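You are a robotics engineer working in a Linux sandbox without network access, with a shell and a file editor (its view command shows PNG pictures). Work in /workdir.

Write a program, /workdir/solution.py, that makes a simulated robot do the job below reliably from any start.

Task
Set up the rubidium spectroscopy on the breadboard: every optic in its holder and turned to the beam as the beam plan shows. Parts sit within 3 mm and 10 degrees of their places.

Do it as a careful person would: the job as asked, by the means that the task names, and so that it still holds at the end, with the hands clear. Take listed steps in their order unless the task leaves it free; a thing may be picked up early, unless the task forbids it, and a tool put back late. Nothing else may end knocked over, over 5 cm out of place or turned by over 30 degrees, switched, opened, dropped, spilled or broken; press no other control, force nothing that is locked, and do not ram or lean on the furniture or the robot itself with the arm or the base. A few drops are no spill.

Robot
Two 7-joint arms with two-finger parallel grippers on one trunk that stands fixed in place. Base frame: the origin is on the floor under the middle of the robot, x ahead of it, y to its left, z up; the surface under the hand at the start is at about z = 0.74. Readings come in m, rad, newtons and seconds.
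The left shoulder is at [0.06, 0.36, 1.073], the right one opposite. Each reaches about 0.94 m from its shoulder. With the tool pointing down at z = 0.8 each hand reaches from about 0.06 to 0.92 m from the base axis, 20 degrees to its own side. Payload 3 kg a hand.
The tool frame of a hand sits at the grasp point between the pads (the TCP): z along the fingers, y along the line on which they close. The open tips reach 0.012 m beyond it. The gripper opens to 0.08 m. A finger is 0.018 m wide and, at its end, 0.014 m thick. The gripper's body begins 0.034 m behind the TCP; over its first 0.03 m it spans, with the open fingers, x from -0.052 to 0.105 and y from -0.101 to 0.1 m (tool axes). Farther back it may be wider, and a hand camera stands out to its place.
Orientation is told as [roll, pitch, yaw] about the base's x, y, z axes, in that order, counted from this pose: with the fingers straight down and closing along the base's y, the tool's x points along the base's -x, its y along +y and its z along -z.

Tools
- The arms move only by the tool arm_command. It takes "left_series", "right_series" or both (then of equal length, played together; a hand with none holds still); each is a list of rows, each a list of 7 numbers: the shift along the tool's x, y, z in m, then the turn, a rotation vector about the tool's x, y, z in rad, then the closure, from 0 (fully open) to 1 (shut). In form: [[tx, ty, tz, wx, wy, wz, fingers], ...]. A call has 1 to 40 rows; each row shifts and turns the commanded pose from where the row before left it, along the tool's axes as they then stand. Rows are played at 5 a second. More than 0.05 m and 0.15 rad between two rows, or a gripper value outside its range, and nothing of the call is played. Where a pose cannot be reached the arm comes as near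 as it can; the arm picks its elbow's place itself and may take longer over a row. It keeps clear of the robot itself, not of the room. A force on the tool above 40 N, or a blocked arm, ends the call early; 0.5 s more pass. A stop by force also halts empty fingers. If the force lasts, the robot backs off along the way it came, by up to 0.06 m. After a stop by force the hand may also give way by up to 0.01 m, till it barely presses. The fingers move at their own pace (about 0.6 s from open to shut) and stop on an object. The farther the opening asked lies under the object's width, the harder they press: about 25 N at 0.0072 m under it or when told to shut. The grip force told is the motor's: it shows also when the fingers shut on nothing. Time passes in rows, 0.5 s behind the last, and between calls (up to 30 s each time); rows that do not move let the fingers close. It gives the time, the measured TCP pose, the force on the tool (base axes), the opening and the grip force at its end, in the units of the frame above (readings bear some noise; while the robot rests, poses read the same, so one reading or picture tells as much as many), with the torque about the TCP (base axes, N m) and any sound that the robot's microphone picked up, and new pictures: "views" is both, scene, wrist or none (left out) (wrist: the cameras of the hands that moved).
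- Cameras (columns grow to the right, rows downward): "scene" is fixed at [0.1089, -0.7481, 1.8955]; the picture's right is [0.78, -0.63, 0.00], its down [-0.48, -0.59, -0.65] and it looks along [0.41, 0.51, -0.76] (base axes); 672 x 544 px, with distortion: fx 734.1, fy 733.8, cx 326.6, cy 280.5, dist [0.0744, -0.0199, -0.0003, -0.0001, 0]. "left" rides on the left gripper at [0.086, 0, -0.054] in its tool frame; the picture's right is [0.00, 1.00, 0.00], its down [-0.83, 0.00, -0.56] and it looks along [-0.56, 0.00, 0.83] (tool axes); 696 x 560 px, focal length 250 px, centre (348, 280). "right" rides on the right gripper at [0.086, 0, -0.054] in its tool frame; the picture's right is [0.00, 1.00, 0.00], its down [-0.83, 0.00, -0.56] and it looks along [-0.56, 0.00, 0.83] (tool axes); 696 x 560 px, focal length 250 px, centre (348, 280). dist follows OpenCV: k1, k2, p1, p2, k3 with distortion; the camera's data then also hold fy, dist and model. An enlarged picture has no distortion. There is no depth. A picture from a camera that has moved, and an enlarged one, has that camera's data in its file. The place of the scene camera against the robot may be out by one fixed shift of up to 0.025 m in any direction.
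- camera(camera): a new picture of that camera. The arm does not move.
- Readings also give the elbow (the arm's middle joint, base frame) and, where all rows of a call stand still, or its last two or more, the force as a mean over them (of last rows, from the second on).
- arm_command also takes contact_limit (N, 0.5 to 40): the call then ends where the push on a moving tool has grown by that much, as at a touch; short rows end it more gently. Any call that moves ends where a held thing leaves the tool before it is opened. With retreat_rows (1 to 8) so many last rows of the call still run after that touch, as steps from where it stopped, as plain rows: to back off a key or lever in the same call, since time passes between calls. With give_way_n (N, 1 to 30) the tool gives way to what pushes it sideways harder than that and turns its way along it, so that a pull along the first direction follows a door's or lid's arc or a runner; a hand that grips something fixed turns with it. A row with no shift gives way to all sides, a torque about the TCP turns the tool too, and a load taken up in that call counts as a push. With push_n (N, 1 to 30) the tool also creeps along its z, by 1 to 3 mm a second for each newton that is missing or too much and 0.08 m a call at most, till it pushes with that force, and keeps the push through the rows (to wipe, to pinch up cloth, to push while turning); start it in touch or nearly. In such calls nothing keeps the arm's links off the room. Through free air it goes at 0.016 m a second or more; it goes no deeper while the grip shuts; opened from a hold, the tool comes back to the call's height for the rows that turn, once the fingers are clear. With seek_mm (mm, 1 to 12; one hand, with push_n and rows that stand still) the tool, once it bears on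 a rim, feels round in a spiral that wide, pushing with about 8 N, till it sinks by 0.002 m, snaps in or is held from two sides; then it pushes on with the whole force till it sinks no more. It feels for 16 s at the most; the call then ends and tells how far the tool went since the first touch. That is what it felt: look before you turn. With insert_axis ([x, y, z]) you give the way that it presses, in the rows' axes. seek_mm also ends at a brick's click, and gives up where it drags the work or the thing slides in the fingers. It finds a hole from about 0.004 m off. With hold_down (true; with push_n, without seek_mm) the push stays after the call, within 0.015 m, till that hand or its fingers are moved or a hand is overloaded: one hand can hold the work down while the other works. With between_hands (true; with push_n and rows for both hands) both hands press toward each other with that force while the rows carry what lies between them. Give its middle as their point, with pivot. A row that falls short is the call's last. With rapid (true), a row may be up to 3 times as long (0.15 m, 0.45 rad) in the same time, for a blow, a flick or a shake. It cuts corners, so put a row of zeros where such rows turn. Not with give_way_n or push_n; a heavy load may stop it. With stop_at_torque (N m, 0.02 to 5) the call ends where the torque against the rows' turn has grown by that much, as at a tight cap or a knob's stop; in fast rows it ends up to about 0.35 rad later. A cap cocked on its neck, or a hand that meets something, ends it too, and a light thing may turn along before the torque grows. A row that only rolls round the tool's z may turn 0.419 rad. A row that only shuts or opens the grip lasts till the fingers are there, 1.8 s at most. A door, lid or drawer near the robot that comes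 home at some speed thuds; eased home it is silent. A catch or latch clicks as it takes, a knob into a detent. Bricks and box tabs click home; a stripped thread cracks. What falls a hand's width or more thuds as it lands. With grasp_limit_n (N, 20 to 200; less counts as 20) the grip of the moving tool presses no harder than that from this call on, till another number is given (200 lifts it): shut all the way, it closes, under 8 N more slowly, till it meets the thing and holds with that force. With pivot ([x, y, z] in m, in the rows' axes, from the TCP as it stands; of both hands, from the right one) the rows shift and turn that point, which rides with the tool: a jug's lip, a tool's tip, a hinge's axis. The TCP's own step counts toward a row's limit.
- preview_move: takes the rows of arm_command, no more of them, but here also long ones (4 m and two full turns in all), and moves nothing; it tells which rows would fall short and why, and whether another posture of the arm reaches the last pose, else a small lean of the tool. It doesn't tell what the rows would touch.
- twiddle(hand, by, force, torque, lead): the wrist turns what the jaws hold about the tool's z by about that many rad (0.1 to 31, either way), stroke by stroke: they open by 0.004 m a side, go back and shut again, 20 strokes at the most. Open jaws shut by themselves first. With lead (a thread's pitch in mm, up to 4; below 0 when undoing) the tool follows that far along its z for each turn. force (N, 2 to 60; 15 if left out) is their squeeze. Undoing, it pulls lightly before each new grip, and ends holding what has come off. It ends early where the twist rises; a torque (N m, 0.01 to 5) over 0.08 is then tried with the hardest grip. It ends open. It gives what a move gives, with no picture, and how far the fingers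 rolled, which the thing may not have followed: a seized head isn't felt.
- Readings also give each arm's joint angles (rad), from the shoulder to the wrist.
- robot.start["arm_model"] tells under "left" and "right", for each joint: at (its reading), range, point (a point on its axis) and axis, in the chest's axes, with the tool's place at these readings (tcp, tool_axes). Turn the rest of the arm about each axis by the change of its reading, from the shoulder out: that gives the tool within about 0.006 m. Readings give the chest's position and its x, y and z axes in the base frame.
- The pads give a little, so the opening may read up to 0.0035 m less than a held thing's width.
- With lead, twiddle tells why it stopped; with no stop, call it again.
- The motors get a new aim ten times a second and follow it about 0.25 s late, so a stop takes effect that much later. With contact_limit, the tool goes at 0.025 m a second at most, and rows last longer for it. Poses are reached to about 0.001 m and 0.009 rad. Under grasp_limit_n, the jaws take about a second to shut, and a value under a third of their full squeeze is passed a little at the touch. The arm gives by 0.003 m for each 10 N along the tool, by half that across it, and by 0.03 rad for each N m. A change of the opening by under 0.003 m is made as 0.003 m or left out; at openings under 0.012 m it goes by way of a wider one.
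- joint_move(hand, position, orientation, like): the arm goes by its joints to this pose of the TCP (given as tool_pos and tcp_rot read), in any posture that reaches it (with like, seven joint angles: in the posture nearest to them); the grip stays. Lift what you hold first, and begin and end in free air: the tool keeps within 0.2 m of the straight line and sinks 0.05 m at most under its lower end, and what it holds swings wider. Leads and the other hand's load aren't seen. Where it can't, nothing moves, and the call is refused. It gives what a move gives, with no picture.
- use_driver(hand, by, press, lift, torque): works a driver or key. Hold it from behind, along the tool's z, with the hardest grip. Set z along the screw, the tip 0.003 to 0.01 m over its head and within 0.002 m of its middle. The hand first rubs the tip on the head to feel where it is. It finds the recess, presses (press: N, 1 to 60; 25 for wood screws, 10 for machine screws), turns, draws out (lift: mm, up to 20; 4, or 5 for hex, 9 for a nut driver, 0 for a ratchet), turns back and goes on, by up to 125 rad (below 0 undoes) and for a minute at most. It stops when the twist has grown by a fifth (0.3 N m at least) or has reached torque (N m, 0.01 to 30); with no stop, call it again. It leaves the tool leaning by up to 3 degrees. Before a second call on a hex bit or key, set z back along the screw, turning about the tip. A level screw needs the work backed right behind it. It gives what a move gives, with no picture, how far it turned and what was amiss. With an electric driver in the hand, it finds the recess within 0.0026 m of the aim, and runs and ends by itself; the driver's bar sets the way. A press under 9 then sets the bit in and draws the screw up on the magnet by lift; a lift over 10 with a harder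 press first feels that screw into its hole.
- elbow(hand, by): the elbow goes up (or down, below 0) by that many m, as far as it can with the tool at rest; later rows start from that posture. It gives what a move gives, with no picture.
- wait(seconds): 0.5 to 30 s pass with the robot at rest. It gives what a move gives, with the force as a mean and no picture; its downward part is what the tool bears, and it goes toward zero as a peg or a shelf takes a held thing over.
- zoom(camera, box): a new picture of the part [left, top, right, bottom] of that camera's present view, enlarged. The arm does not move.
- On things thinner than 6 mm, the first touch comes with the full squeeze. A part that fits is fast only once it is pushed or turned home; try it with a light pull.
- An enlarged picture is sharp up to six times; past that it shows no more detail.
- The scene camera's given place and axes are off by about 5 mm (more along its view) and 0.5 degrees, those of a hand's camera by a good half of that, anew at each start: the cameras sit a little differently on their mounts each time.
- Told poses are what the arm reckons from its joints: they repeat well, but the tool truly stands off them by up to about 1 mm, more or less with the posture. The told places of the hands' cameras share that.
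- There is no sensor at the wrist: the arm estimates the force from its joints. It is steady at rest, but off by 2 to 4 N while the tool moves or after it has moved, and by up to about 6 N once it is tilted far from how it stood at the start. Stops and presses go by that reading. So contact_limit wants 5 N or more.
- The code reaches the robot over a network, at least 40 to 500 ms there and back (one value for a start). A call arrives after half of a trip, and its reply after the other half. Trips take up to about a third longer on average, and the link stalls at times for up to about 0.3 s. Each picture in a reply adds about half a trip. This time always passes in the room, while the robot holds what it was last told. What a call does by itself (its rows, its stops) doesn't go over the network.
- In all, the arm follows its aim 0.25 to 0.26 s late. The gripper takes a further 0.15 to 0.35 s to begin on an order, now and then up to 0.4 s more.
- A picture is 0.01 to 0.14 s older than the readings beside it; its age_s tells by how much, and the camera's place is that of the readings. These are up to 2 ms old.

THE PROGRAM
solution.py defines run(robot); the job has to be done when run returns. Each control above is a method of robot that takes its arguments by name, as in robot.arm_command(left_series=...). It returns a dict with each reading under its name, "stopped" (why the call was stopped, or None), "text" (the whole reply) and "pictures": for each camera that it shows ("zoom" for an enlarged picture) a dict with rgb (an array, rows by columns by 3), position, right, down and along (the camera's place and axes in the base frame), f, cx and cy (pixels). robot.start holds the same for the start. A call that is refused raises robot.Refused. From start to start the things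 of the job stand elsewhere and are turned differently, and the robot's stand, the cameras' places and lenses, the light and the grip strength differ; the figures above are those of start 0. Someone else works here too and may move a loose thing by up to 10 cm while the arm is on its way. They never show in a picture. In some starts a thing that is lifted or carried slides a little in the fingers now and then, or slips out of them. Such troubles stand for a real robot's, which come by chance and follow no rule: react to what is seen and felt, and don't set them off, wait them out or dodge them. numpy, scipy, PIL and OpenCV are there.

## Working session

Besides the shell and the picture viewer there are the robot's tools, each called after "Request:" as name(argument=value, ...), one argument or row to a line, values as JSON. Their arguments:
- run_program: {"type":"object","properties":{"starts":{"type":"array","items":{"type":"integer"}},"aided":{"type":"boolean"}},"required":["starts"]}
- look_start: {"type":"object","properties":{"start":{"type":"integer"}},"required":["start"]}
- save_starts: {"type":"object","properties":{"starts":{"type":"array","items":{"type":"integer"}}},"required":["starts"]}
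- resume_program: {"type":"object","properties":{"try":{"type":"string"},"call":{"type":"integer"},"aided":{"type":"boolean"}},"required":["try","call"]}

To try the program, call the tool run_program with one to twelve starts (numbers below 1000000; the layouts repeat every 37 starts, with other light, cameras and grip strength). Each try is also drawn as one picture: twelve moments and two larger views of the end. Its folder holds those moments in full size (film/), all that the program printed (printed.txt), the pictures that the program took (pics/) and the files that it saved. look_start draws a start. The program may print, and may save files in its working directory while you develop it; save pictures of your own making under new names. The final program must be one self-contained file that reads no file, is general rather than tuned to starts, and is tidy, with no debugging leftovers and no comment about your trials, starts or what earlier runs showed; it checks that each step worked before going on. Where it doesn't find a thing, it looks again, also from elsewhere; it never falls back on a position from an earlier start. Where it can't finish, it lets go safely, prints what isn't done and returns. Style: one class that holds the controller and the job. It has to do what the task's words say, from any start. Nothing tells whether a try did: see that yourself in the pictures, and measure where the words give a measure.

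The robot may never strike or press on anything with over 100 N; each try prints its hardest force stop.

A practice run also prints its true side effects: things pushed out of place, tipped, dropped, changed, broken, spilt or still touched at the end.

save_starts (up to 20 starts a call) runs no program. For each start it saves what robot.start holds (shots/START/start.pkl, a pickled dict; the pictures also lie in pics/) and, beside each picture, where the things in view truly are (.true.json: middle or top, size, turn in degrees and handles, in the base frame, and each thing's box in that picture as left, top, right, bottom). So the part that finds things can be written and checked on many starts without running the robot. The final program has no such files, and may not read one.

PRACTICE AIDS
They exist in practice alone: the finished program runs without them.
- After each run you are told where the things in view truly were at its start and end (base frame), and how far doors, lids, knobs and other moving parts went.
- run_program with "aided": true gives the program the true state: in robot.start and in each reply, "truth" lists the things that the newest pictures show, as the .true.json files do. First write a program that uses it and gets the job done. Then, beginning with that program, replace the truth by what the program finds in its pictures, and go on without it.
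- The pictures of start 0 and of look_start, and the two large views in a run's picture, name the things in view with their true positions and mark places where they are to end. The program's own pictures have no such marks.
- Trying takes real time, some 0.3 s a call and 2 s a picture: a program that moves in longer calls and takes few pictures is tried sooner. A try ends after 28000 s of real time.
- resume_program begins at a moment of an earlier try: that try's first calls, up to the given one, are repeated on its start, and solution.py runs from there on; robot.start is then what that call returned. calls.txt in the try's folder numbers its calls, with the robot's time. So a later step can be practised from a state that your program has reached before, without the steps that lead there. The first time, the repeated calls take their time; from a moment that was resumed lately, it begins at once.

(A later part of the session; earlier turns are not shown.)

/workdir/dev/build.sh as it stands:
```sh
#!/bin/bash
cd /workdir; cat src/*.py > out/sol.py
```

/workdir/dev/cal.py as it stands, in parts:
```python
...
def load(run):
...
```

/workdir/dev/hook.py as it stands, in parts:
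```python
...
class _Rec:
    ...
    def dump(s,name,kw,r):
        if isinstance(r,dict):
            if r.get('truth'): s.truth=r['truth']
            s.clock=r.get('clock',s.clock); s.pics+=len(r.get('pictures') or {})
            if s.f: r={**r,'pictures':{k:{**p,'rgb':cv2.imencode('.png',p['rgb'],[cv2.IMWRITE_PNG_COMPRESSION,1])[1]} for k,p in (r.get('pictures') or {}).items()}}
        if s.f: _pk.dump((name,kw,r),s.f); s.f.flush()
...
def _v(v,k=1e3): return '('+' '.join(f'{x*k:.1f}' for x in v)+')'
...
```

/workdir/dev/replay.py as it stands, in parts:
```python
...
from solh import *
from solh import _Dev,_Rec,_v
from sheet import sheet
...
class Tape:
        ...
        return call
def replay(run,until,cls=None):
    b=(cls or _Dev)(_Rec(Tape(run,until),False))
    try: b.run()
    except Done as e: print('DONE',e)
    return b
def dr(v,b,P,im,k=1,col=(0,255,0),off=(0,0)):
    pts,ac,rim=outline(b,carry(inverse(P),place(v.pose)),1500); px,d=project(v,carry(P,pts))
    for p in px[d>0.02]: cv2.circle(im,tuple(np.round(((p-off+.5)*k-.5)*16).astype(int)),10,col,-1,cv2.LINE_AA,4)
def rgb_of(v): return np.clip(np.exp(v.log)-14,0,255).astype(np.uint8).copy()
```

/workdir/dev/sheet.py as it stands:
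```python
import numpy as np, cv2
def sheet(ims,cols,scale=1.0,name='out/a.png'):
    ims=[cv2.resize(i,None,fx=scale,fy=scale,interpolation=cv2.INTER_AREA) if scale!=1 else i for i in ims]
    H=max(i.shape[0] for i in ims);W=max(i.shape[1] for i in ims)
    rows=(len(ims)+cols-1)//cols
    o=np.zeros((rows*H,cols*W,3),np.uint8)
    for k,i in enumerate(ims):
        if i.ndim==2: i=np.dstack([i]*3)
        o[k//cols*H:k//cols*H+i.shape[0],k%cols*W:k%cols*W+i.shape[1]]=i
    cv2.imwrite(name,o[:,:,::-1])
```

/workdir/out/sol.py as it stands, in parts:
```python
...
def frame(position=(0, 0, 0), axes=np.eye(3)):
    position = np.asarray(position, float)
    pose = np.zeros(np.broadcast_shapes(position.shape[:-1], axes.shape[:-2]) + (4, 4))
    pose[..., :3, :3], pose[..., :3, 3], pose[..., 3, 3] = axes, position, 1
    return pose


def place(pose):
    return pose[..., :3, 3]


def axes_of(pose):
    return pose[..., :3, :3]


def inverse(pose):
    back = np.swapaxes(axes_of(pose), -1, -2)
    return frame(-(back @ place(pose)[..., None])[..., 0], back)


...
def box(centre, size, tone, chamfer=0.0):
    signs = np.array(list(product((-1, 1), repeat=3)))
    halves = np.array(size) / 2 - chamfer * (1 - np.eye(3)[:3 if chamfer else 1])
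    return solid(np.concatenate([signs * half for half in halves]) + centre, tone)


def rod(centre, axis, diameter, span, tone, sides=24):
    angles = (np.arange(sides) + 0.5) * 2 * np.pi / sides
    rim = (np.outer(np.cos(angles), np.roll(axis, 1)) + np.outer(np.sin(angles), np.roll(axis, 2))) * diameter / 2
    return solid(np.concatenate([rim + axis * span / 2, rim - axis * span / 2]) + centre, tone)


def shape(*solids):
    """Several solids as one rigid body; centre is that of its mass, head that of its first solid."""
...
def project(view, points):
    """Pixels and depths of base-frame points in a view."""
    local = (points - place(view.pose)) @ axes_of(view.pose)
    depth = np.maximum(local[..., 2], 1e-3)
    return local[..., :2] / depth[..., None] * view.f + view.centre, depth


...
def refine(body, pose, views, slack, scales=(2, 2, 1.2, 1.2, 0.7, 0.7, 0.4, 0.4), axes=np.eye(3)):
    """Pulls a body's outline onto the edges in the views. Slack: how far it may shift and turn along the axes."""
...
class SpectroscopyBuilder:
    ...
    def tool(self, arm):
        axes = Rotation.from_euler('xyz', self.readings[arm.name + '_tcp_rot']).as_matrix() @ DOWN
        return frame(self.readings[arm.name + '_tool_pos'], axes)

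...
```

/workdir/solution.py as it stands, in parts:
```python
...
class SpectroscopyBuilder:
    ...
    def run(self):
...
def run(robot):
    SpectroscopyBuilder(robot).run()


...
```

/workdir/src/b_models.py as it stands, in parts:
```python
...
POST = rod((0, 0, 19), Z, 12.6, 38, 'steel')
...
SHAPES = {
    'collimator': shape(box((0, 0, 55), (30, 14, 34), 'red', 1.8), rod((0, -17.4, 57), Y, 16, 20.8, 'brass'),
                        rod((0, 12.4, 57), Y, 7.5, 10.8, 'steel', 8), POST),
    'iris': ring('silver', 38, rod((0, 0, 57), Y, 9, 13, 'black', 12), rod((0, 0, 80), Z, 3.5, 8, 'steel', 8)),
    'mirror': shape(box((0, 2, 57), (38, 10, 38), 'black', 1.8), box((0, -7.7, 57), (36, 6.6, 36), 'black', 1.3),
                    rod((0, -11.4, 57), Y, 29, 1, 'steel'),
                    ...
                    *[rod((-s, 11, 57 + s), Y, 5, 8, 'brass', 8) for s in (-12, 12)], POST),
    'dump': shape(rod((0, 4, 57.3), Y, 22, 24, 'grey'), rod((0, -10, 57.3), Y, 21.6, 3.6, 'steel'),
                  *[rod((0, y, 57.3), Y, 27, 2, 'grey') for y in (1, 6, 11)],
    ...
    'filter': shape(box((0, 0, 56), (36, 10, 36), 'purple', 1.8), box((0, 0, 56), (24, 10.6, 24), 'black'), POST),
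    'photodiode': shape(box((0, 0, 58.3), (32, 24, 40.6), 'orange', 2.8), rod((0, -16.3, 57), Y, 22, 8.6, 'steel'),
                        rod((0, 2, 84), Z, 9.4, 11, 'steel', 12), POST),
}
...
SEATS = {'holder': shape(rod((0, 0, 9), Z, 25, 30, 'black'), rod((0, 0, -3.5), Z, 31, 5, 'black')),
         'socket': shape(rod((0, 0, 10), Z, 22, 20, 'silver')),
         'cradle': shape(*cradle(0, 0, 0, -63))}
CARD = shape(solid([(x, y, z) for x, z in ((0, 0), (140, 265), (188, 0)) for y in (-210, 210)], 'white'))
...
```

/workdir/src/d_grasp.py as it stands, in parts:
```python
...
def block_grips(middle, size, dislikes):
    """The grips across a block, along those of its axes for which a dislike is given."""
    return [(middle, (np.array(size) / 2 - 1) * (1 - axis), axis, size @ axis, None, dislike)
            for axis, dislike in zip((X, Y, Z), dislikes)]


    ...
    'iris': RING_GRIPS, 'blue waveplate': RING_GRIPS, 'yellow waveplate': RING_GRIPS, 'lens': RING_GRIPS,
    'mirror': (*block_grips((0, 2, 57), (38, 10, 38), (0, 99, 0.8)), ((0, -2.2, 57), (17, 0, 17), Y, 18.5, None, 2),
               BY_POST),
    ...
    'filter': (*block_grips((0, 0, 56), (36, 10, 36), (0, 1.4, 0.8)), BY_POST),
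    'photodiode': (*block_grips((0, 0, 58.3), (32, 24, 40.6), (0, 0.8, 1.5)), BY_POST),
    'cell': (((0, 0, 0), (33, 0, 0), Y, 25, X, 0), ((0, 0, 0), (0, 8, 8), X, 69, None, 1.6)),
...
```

View /workdir/out/a.png

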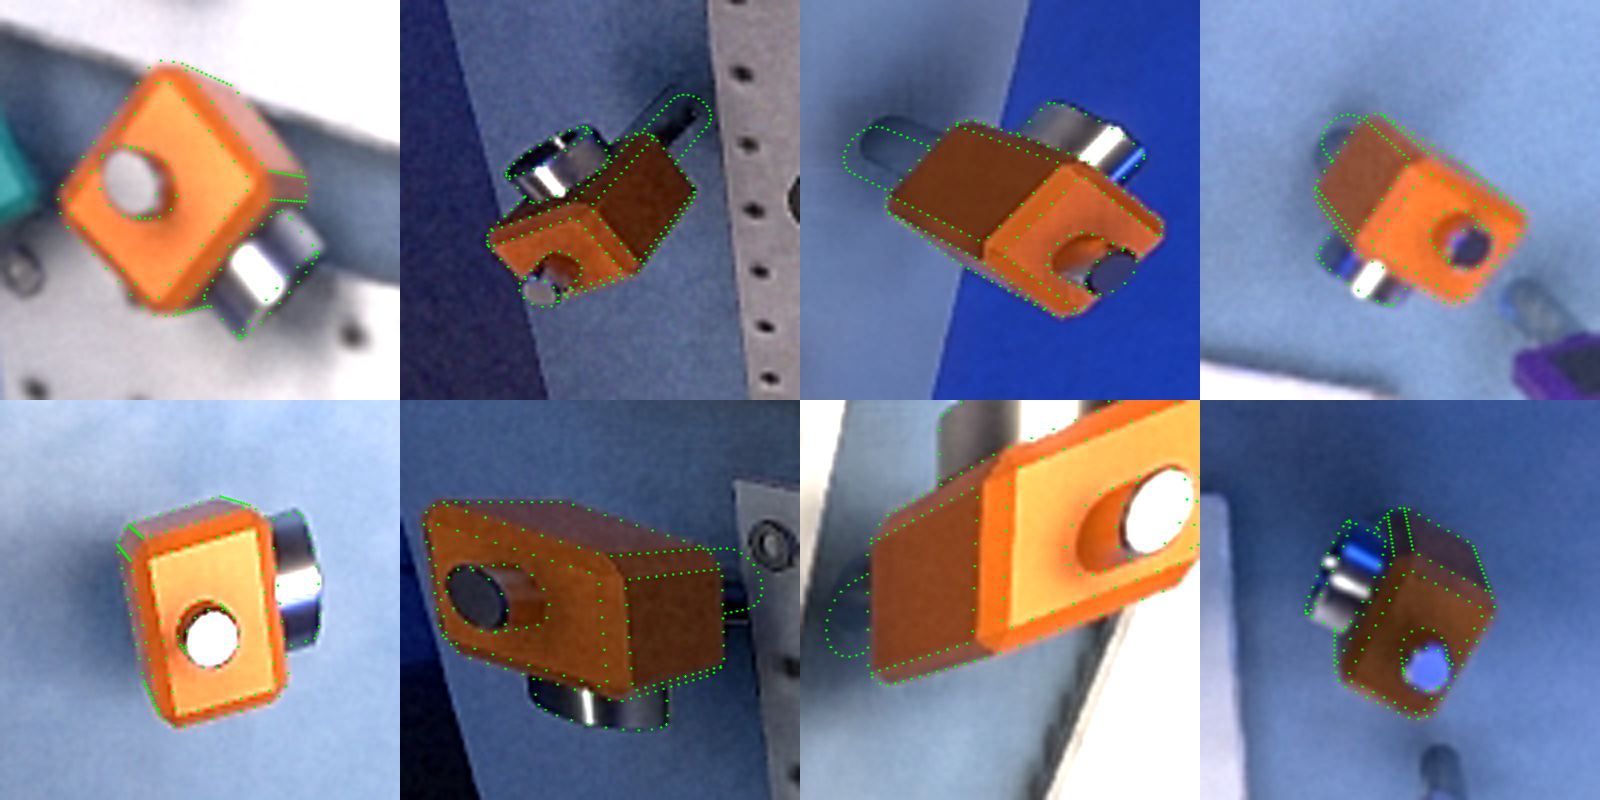

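```bash
cd /workdir && cat > dev/t13.py <<'EOF'
from replay import *
class K(_Dev):
    def sight_seat(s,arm,target):
        h0=arm.hold; r=super().sight_seat(arm,target)
        K.got.append(dict(n=s.robot.n,kind=arm.load.kind,h0=h0,hold=arm.hold,view=s.last,target=target.pose,seat=target.seat.pose,sk=target.seat.kind,fit=r,truth=s.robot.truth)); return r
    def close_up(s,arm,points): s.last=super().close_up(arm,points); return s.last
K.got=[]
b=replay('008_start1',260,K)
pickle.dump(K.got,open('out/hover.pkl','wb'))
pickle.dump(([a.mount for a in b.arms],b.board.pose,[(f.side,f.body is CARD,f.pose) for f in b.furniture]),open('out/state8.pkl','wb'))
EOF
python dev/t13.py > out/a.txt; tail -3 out/a.txt
python - <<'EOF'
p='/workdir/src/b_models.py'; s=open(p).read()
a=s.index("    'mirror': shape("); b=s.index("    'dump': shape(")
s=s[:a]+"""    'mirror': shape(box((0, 3.9, 57), (38, 10, 38), 'black', 1.8), box((0, -5.7, 57), (36, 6.6, 36), 'black', 1.3),
                    rod((0, -9.4, 57), Y, 29, 1, 'steel'),
                    *[rod((-s, 20.4, 57 + s), Y, 12.5, 7.4, 'steel', 10) for s in (-12, 12)],
                    *[rod((-s, 13, 57 + s), Y, 5, 8, 'brass', 8) for s in (-12, 12)], POST),
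"""+s[b:]
s=s.replace("""box((0, 0, 58.3), (32, 24, 40.6), 'orange', 2.8), rod((0, -16.3, 57), Y, 22, 8.6, 'steel'),
                        rod((0, 2, 84)""","""box((0, 4, 58.3), (32, 24, 40.6), 'orange', 2.8), rod((0, -12.2, 57), Y, 22, 8.6, 'steel'),
                        rod((0, 6, 84)""")
open(p,'w').write(s)
p='/workdir/src/d_grasp.py'; s=open(p).read()
s=s.replace("block_grips((0, 2, 57), (38, 10, 38), (0, 99, 0.8)), ((0, -2.2, 57)","block_grips((0, 3.9, 57), (38, 10, 38), (0, 99, 0.8)), ((0, -0.3, 57)")
s=s.replace("block_grips((0, 0, 58.3), (32, 24, 40.6)","block_grips((0, 4, 58.3), (32, 24, 40.6)")
open(p,'w').write(s)
import pickle,numpy as np
for n in range(12):
    f=f'/workdir/out/p{n}.pkl'; L=pickle.load(open(f,'rb')); o=[]
    for k,P in L:
        D=np.eye(4); D[1,3]={'mirror':-.0019,'photodiode':-.004}.get(k,0); o.append((k,P@D))
    pickle.dump(o,open(f,'wb'))
EOF
cat > dev/t14.py <<'EOF'
from replay import *
G=pickle.load(open('out/hover.pkl','rb')); ims=[]
for g in [G[i] for i in(0,2,3,4,8,9)]:
    v=g['view']; b=SHAPES[g['kind']]; vv=Record(**{**vars(v),'open':v.past_hand}); P=v.tool@g['hold']
    if g['kind']=='mirror': P=P@frame(-Y*.0019)
    P,sup=refine(b,P,[vv],(0.002,0.0005,0.001,0.02,0.06,0.03),axes=axes_of(v.tool))
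    seat=SEATS['holder' if g['sk'] else 'socket']; S=g['fit']@inverse(g['target'])@g['seat']
    c=project(v,place(P))[0].astype(int); o=np.clip(c-(90,110),0,None)
    im=np.clip(cv2.resize(rgb_of(v)[o[1]:o[1]+180,o[0]:o[0]+180],None,fx=3,fy=3,interpolation=cv2.INTER_CUBIC)*2.0,0,255).astype(np.uint8)
    dr(v,b,P,im,3,off=o); dr(v,seat,S,im,3,(255,0,0),o); ims.append(im)
    print(g['n'],g['kind'],'post-seat in tool axes',_v((place(P)-place(S))@axes_of(v.tool)),sup)
sheet(ims,3)
EOF
python dev/t14.py
```

```text
Traceback (most recent call last):
  File "/workdir/dev/t13.py", line 2, in <module>
    class K(_Dev):
            ^^^^
NameError: name '_Dev' is not defined
Traceback (most recent call last):
  File "/workdir/dev/t14.py", line 2, in <module>
    G=pickle.load(open('out/hover.pkl','rb')); ims=[]
                  ~~~~^^^^^^^^^^^^^^^^^^^^^^
FileNotFoundError: [Errno 2] No such file or directory: 'out/hover.pkl'
```

View /workdir/out/a.png

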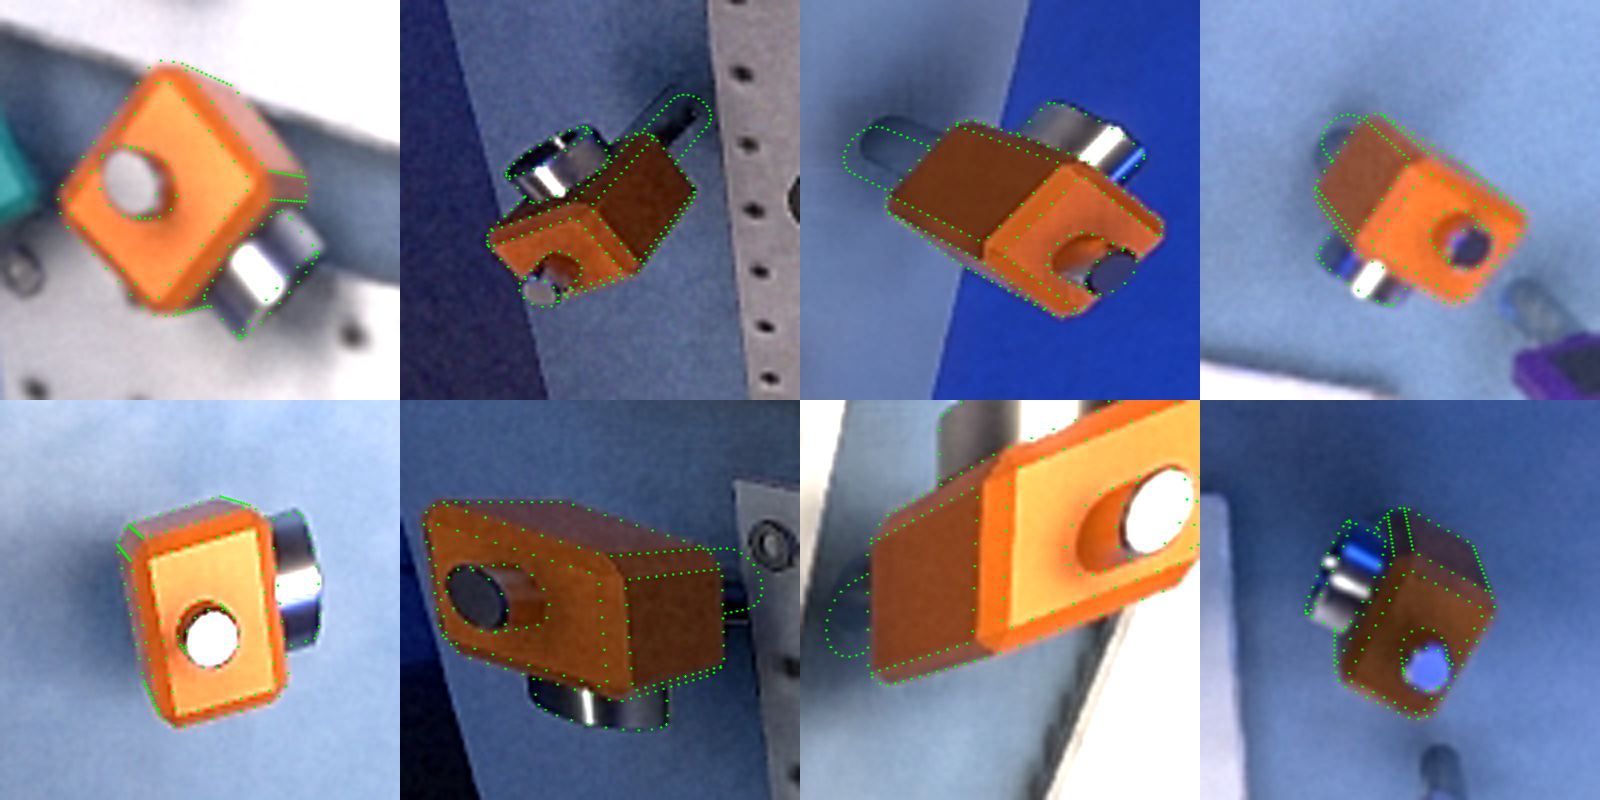

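```bash
cd /workdir && python - <<'EOF'
p='dev/replay.py'; s=open(p).read()
s=s.replace("from solh import _Dev,_Rec,_v","from solh import _Dev as Dev,_Rec as Rec,_v as vv_")
a=s.index("def replay("); b=s.index("def dr(")
s=s[:a]+'''def recorded(run):
    import importlib.util as u
    sp=u.spec_from_file_location('rec',f'/workdir/runs/{run}/solution.py'); m=u.module_from_spec(sp); sp.loader.exec_module(m); return m
def replay(run,until,cls=None):
    b=(cls or Dev)(Rec(Tape(run,until),False))
    try: b.run()
    except Done as e: print('DONE',e)
    return b
'''+s[b:]
open(p,'w').write(s)
EOF
sed -i "s/^class K(_Dev):/class K(recorded('008_start1')._Dev):/; s/f.body is CARD/len(f.body.solids)==1/" dev/t13.py; sed -i 's/_v(/vv_(/' dev/t14.py; python dev/t13.py > out/a.txt; tail -2 out/a.txt; python dev/t14.py
```

```text
[260 540s 105r]   LOOK AGAIN ['(513.4 200.7 750.9)']
DONE until
47 mirror post-seat in tool axes (-1.4 0.1 -33.3) 0.7603209632444697
201 iris post-seat in tool axes (1.2 0.4 -33.5) 0.7259889030561788
204 iris post-seat in tool axes (-0.7 1.3 -33.4) 0.7347331085406767
223 mirror post-seat in tool axes (0.6 0.3 -33.6) 0.7207115128122225
249 mirror post-seat in tool axes (0.9 0.3 -34.4) 0.7398369323356992
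252 mirror post-seat in tool axes (1.7 0.4 -34.0) 0.7316175410607573
```

View /workdir/out/a.png

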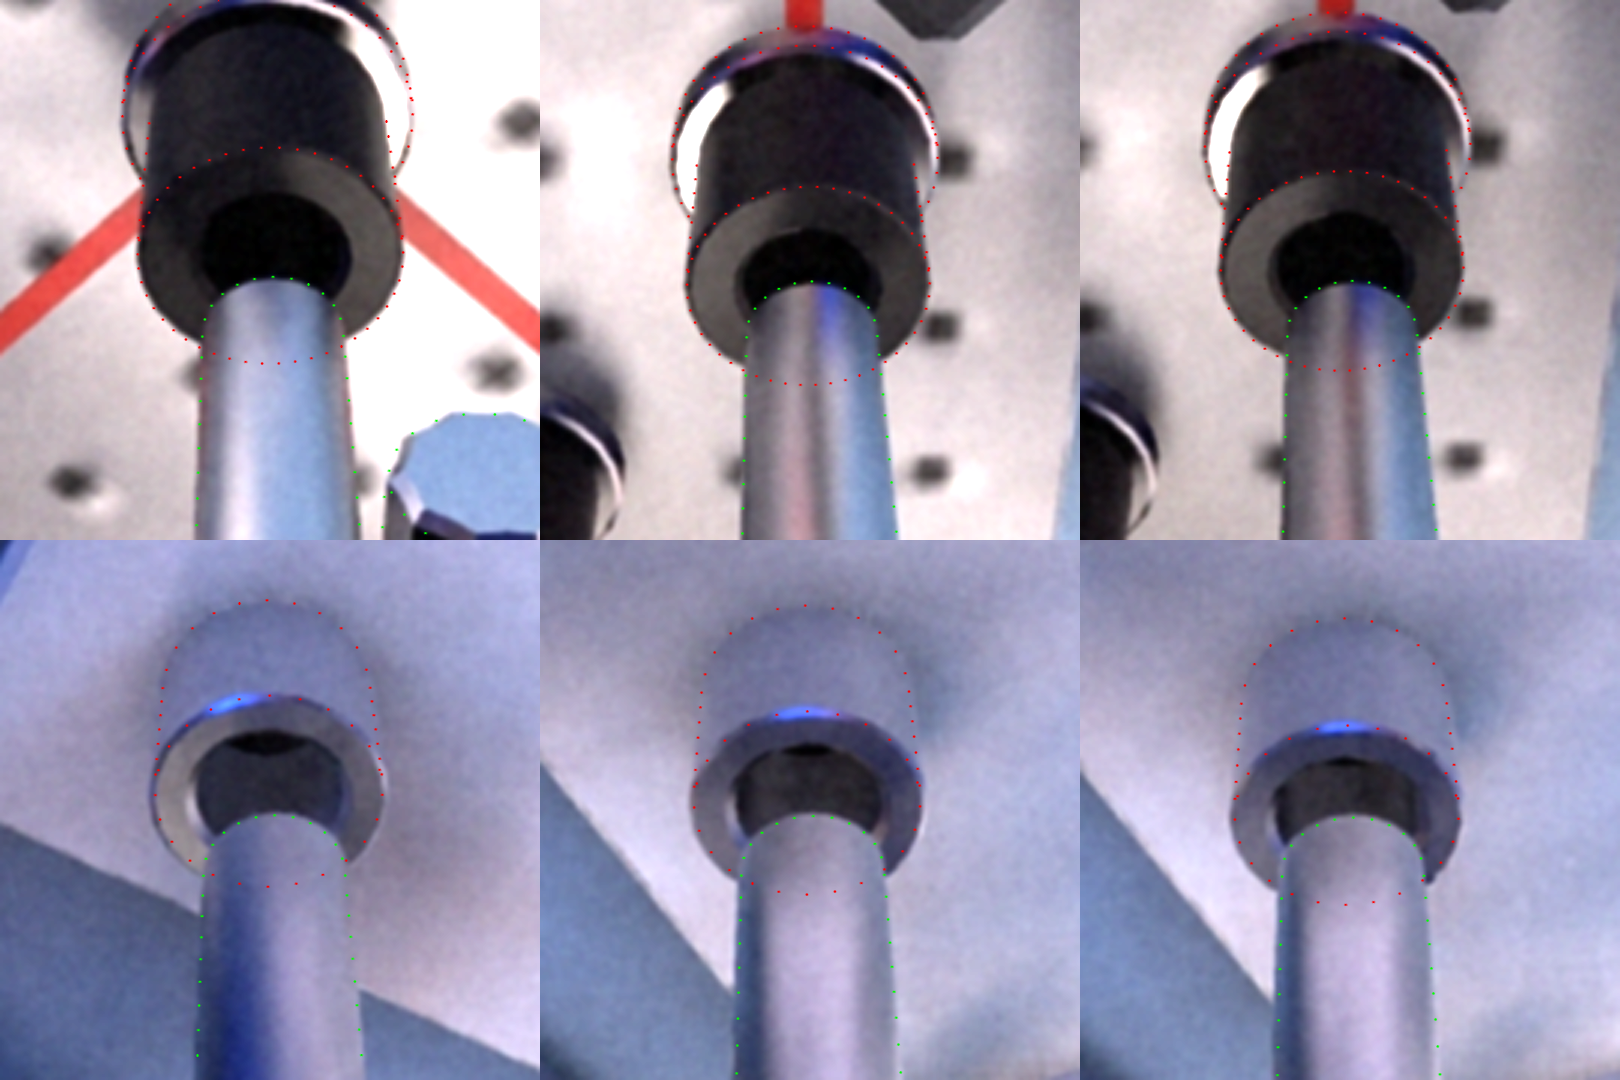

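```bash
cd /workdir && wc -l src/*.py dev/*.py && cat dev/hook.py dev/mk.sh dev/build.sh
```

```text
   165 src/a_geometry.py
    78 src/b_models.py
   454 src/c_vision.py
   220 src/d_grasp.py
   343 src/e_job.py
   166 src/f_steps.py
   256 src/g_steps.py
    48 dev/base.py
    57 dev/cal.py
    36 dev/fit.py
   128 dev/geo.py
    20 dev/gt.py
    44 dev/gt2.py
    95 dev/hook.py
    15 dev/m1.py
    22 dev/m2.py
    14 dev/m3.py
    24 dev/m4.py
    23 dev/m5.py
    54 dev/m6.py
    38 dev/m7.py
    37 dev/m8.py
     7 dev/m9.py
    27 dev/models.py
    27 dev/off.py
    39 dev/replay.py
    10 dev/sheet.py
     7 dev/show.py
    18 dev/t1.py
    17 dev/t10.py
    19 dev/t11.py
     6 dev/t11b.py
    18 dev/t12.py
    10 dev/t13.py
    12 dev/t14.py
    14 dev/t2.py
    10 dev/t3.py
    10 dev/t4.py
    23 dev/t5.py
     7 dev/t6.py
    18 dev/t7.py
    22 dev/t8.py
    11 dev/t9.py
  2669 total


# ======== DEV HOOK (not part of the final file)
import pickle as _pk, time as _tm, traceback as _tb, os as _os
_NAMES={'rubidium vapour cell':'cell','mirror mount':'mirror','green lens holder':'lens','red beam collimator':'collimator','beam dump':'dump','orange photodiode':'photodiode','white iris':'iris','purple filter holder':'filter','splitter cube':'cube','blue waveplate':'blue waveplate','yellow waveplate':'yellow waveplate'}
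class _Rec:
    def __init__(s,robot,keep=True):
        s.r=robot; s.start=robot.start; s.Refused=robot.Refused; s.n=0; s.truth=[]; s.clock=0; s.pics=0
        s.f=open('calls.pkl','wb') if keep else None; s.dump('start',{},robot.start); s.out=open('log.txt','w') if keep else None; s.t0=_tm.time()
    def dump(s,name,kw,r):
        if isinstance(r,dict):
            if r.get('truth'): s.truth=r['truth']
            s.clock=r.get('clock',s.clock); s.pics+=len(r.get('pictures') or {})
            if s.f: r={**r,'pictures':{k:{**p,'rgb':cv2.imencode('.png',p['rgb'],[cv2.IMWRITE_PNG_COMPRESSION,1])[1]} for k,p in (r.get('pictures') or {}).items()}}
        if s.f: _pk.dump((name,kw,r),s.f); s.f.flush()
    def say(s,*a):
        line=f'[{s.n} {s.clock:.0f}s {_tm.time()-s.t0:.0f}r] '+' '.join(map(str,a))
        if s.out: s.out.write(line+'\n'); s.out.flush()
        else: print(line,flush=True)
    def __getattr__(s,name):
        def call(**kw):
            s.n+=1
            try: r=getattr(s.r,name)(**kw)
            except s.Refused as e: s.dump(name,kw,str(e)); s.say('REFUSED',name,e); raise
            s.dump(name,kw,r)
            if r.get('stopped') and 'contact_limit' not in kw: s.say('STOPPED',name,r['stopped'])
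            if name=='preview_move' and 'every row is in reach' not in r['text']: s.say('PREVIEW',r['text'][:300].replace('\n',' '))
            for l in r.get('text','').split('\n'):
                if 'heard' in l or 'sound' in l or 'seek_mm' in kw and ':' not in l[:22]: s.say('TEXT',l[:300])
            return r
        return call
def _v(v,k=1e3): return '('+' '.join(f'{x*k:.1f}' for x in v)+')'
class _Dev(SpectroscopyBuilder):
    def say(s,*a): s.robot.say(*a)
    def err(s,kind,pose):
        T=[t for t in s.robot.truth if _NAMES.get(t['name'])==kind]
        if not T: return ''
        cs=SHAPES[kind].corners; cs=cs[cs[:,2]<{'iris':.077,'dump':.069}.get(kind,1)]; c=carry(pose,(cs.min(0)+cs.max(0))/2)
        t=min(T,key=lambda t:length(c-t['centre'])); m=180 if kind in TWO_WAYS else 360
        yaw=(np.degrees(np.arctan2(pose[1,0],pose[0,0]))-t['yaw']+m/2)%m-m/2
        return f"ERR{_v(c-t['centre'])} y{yaw:.0f} t{np.degrees(np.arccos(np.clip(pose[2,2],-1,1))):.0f}/{t['tilt']}"
    def next_move(s):
        t=_tm.time(); m=super().next_move()
        if m:
            seat=m.target.seat; to='floor' if seat is None else 'HOME' if seat.kind==m.part.kind else 'holder' if seat.kind else 'socket'
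            s.say(f"MOVE {m.part.kind}>{to} {m.arm.name} c{m.cost:.1f} w{m.way.width*1e3:.0f} g{m.gap*1e3:.0f} lean{np.degrees(lean_of(axes_of(m.part.pose@m.hold))):.0f}/{np.degrees(lean_of(axes_of(m.target.pose@m.hold))):.0f} from{_v(place(m.part.pose))} t{_tm.time()-t:.0f}")
        return m
    def take_stock(s,views):
        super().take_stock(views); s.say('STOCK board',_v(place(s.board.pose)),'missing',s.missing(),[f'{p.kind[:4]}{p.score*100:.0f}' for p in s.parts],[f'{f.score:.2f}' for f in s.furniture])
    def remeasure(s,move,views):
        old=move.part.pose; r=super().remeasure(move,views); p=move.part
        s.say('  meas',len(views),'shift',_v(place(p.pose)-place(old)),s.err(p.kind,p.pose),f'c{r.cost:.1f}' if r else 'NONE'); return r
    def doubted(s,part,clues):
        r=super().doubted(part,clues)
        if r: s.say('  DOUBT',part.kind,len(clues),f'{rate(part.kind,part.pose[None],clues,0.002)[0]:.2f}',s.err(part.kind,part.pose))
        return r
    def look_again(s,points):
        if points: s.say('  LOOK AGAIN',[_v(p) for p in points])
        old={id(p):p.pose for p in s.parts}; keep=list(s.parts); super().look_again(points)
        for p in s.resting():
            if id(p) not in old or length(place(p.pose)-place(old[id(p)]))>0.002: s.say('   now',p.kind,_v(place(p.pose)),f'up{p.pose[2,2]:.2f} s{p.score:.2f}','new' if id(p) not in old else 'shifted',s.err(p.kind,p.pose))
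        if s.missing(): s.say('   MISSING',s.missing())
    def grip(s,move):
        r=super().grip(move); s.say('  grip',r,f'gap{s.gap(move.arm)*1e3:.1f} F{s.readings[move.arm.name+"_grip_force"]}'); return r
    def mishap(s,move):
        s.say('  MISHAP',_v(place(s.tool(move.arm))-place(move.part.pose@move.hold)),f'gap{s.gap(move.arm)*1e3:.1f}',s.readings['stopped']); super().mishap(move)
    def measure_load(s,arm,view):
        old=arm.hold; r=super().measure_load(arm,view); c=arm.load.body.head
        s.say('  load',f's{r:.2f} d',_v(carry(arm.hold,c)-carry(old,c)),_v(turn_of(axes_of(arm.hold)@axes_of(old).T),57.3),f'gap{s.gap(arm)*1e3:.1f}',s.err(arm.load.kind,view.tool@arm.hold)); return r
    def sight_seat(s,arm,target):
        r=super().sight_seat(arm,target); s.say('  seat',_v(place(r)-place(target.pose))); s.goal=r@inverse(arm.hold); return r
    def creep(s,arm,*poses):
        r=super().creep(arm,*poses)
        if not r: s.say('  touch',_v(place(s.tool(arm))-place(poses[-1])),'F',s.readings[arm.name+'_contact_force'],str(s.readings['stopped'])[:40])
        return r
    def lower(s,arm,target):
        r=super().lower(arm,target); s.say('  lower',r); return r
    def release(s,move):
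        super().release(move); s.say('  put',s.err(move.part.kind,move.part.pose))
    def untangle(s,arm): s.say('  UNTANGLE',arm.name,_v(place(s.tool(arm)))); super().untangle(arm)
    def let_go(s,arm):
        if arm.load: s.say('  LET GO',arm.load.kind,f'gap{s.gap(arm)*1e3:.1f}',_v(place(s.tool(arm))))
        super().let_go(arm)
    def check_board(s):
        super().check_board()
        for seat in s.holders:
            ps=[p for p in s.parts if p.kind==seat.kind]
            if ps:
                p=min(ps,key=lambda p:length(place(p.pose)-place(seat.pose))); o=inverse(seat.pose)@p.pose; m=180 if p.kind in TWO_WAYS else 360
                s.say('  check',p.kind,_v(place(p.pose)-place(seat.pose)),f'y{(np.degrees(np.arctan2(o[1,0],o[0,0]))+m/2)%m-m/2:.1f}',s.is_placed(p,seat),s.err(p.kind,p.pose))
def run(robot,keep=True):
    r=_Rec(robot,keep)
    try: _Dev(r).run()
    except Exception: r.say(_tb.format_exc()); print(_tb.format_exc()[-700:])
    print('calls',r.n,'pics',r.pics,'clock',r.clock,'real',round(_tm.time()-r.t0))
#!/bin/bash
# mk.sh [final] : builds solution.py with (default) or without the dev hook
cd /workdir; dev/build.sh
if [ "$1" = final ]; then cp out/sol.py solution.py; else cat out/sol.py dev/hook.py > solution.py; fi
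python -m py_compile solution.py && python -m pyflakes out/sol.py 2>/dev/null; wc -l solution.py
#!/bin/bash
cd /workdir; cat src/*.py > out/sol.py
```

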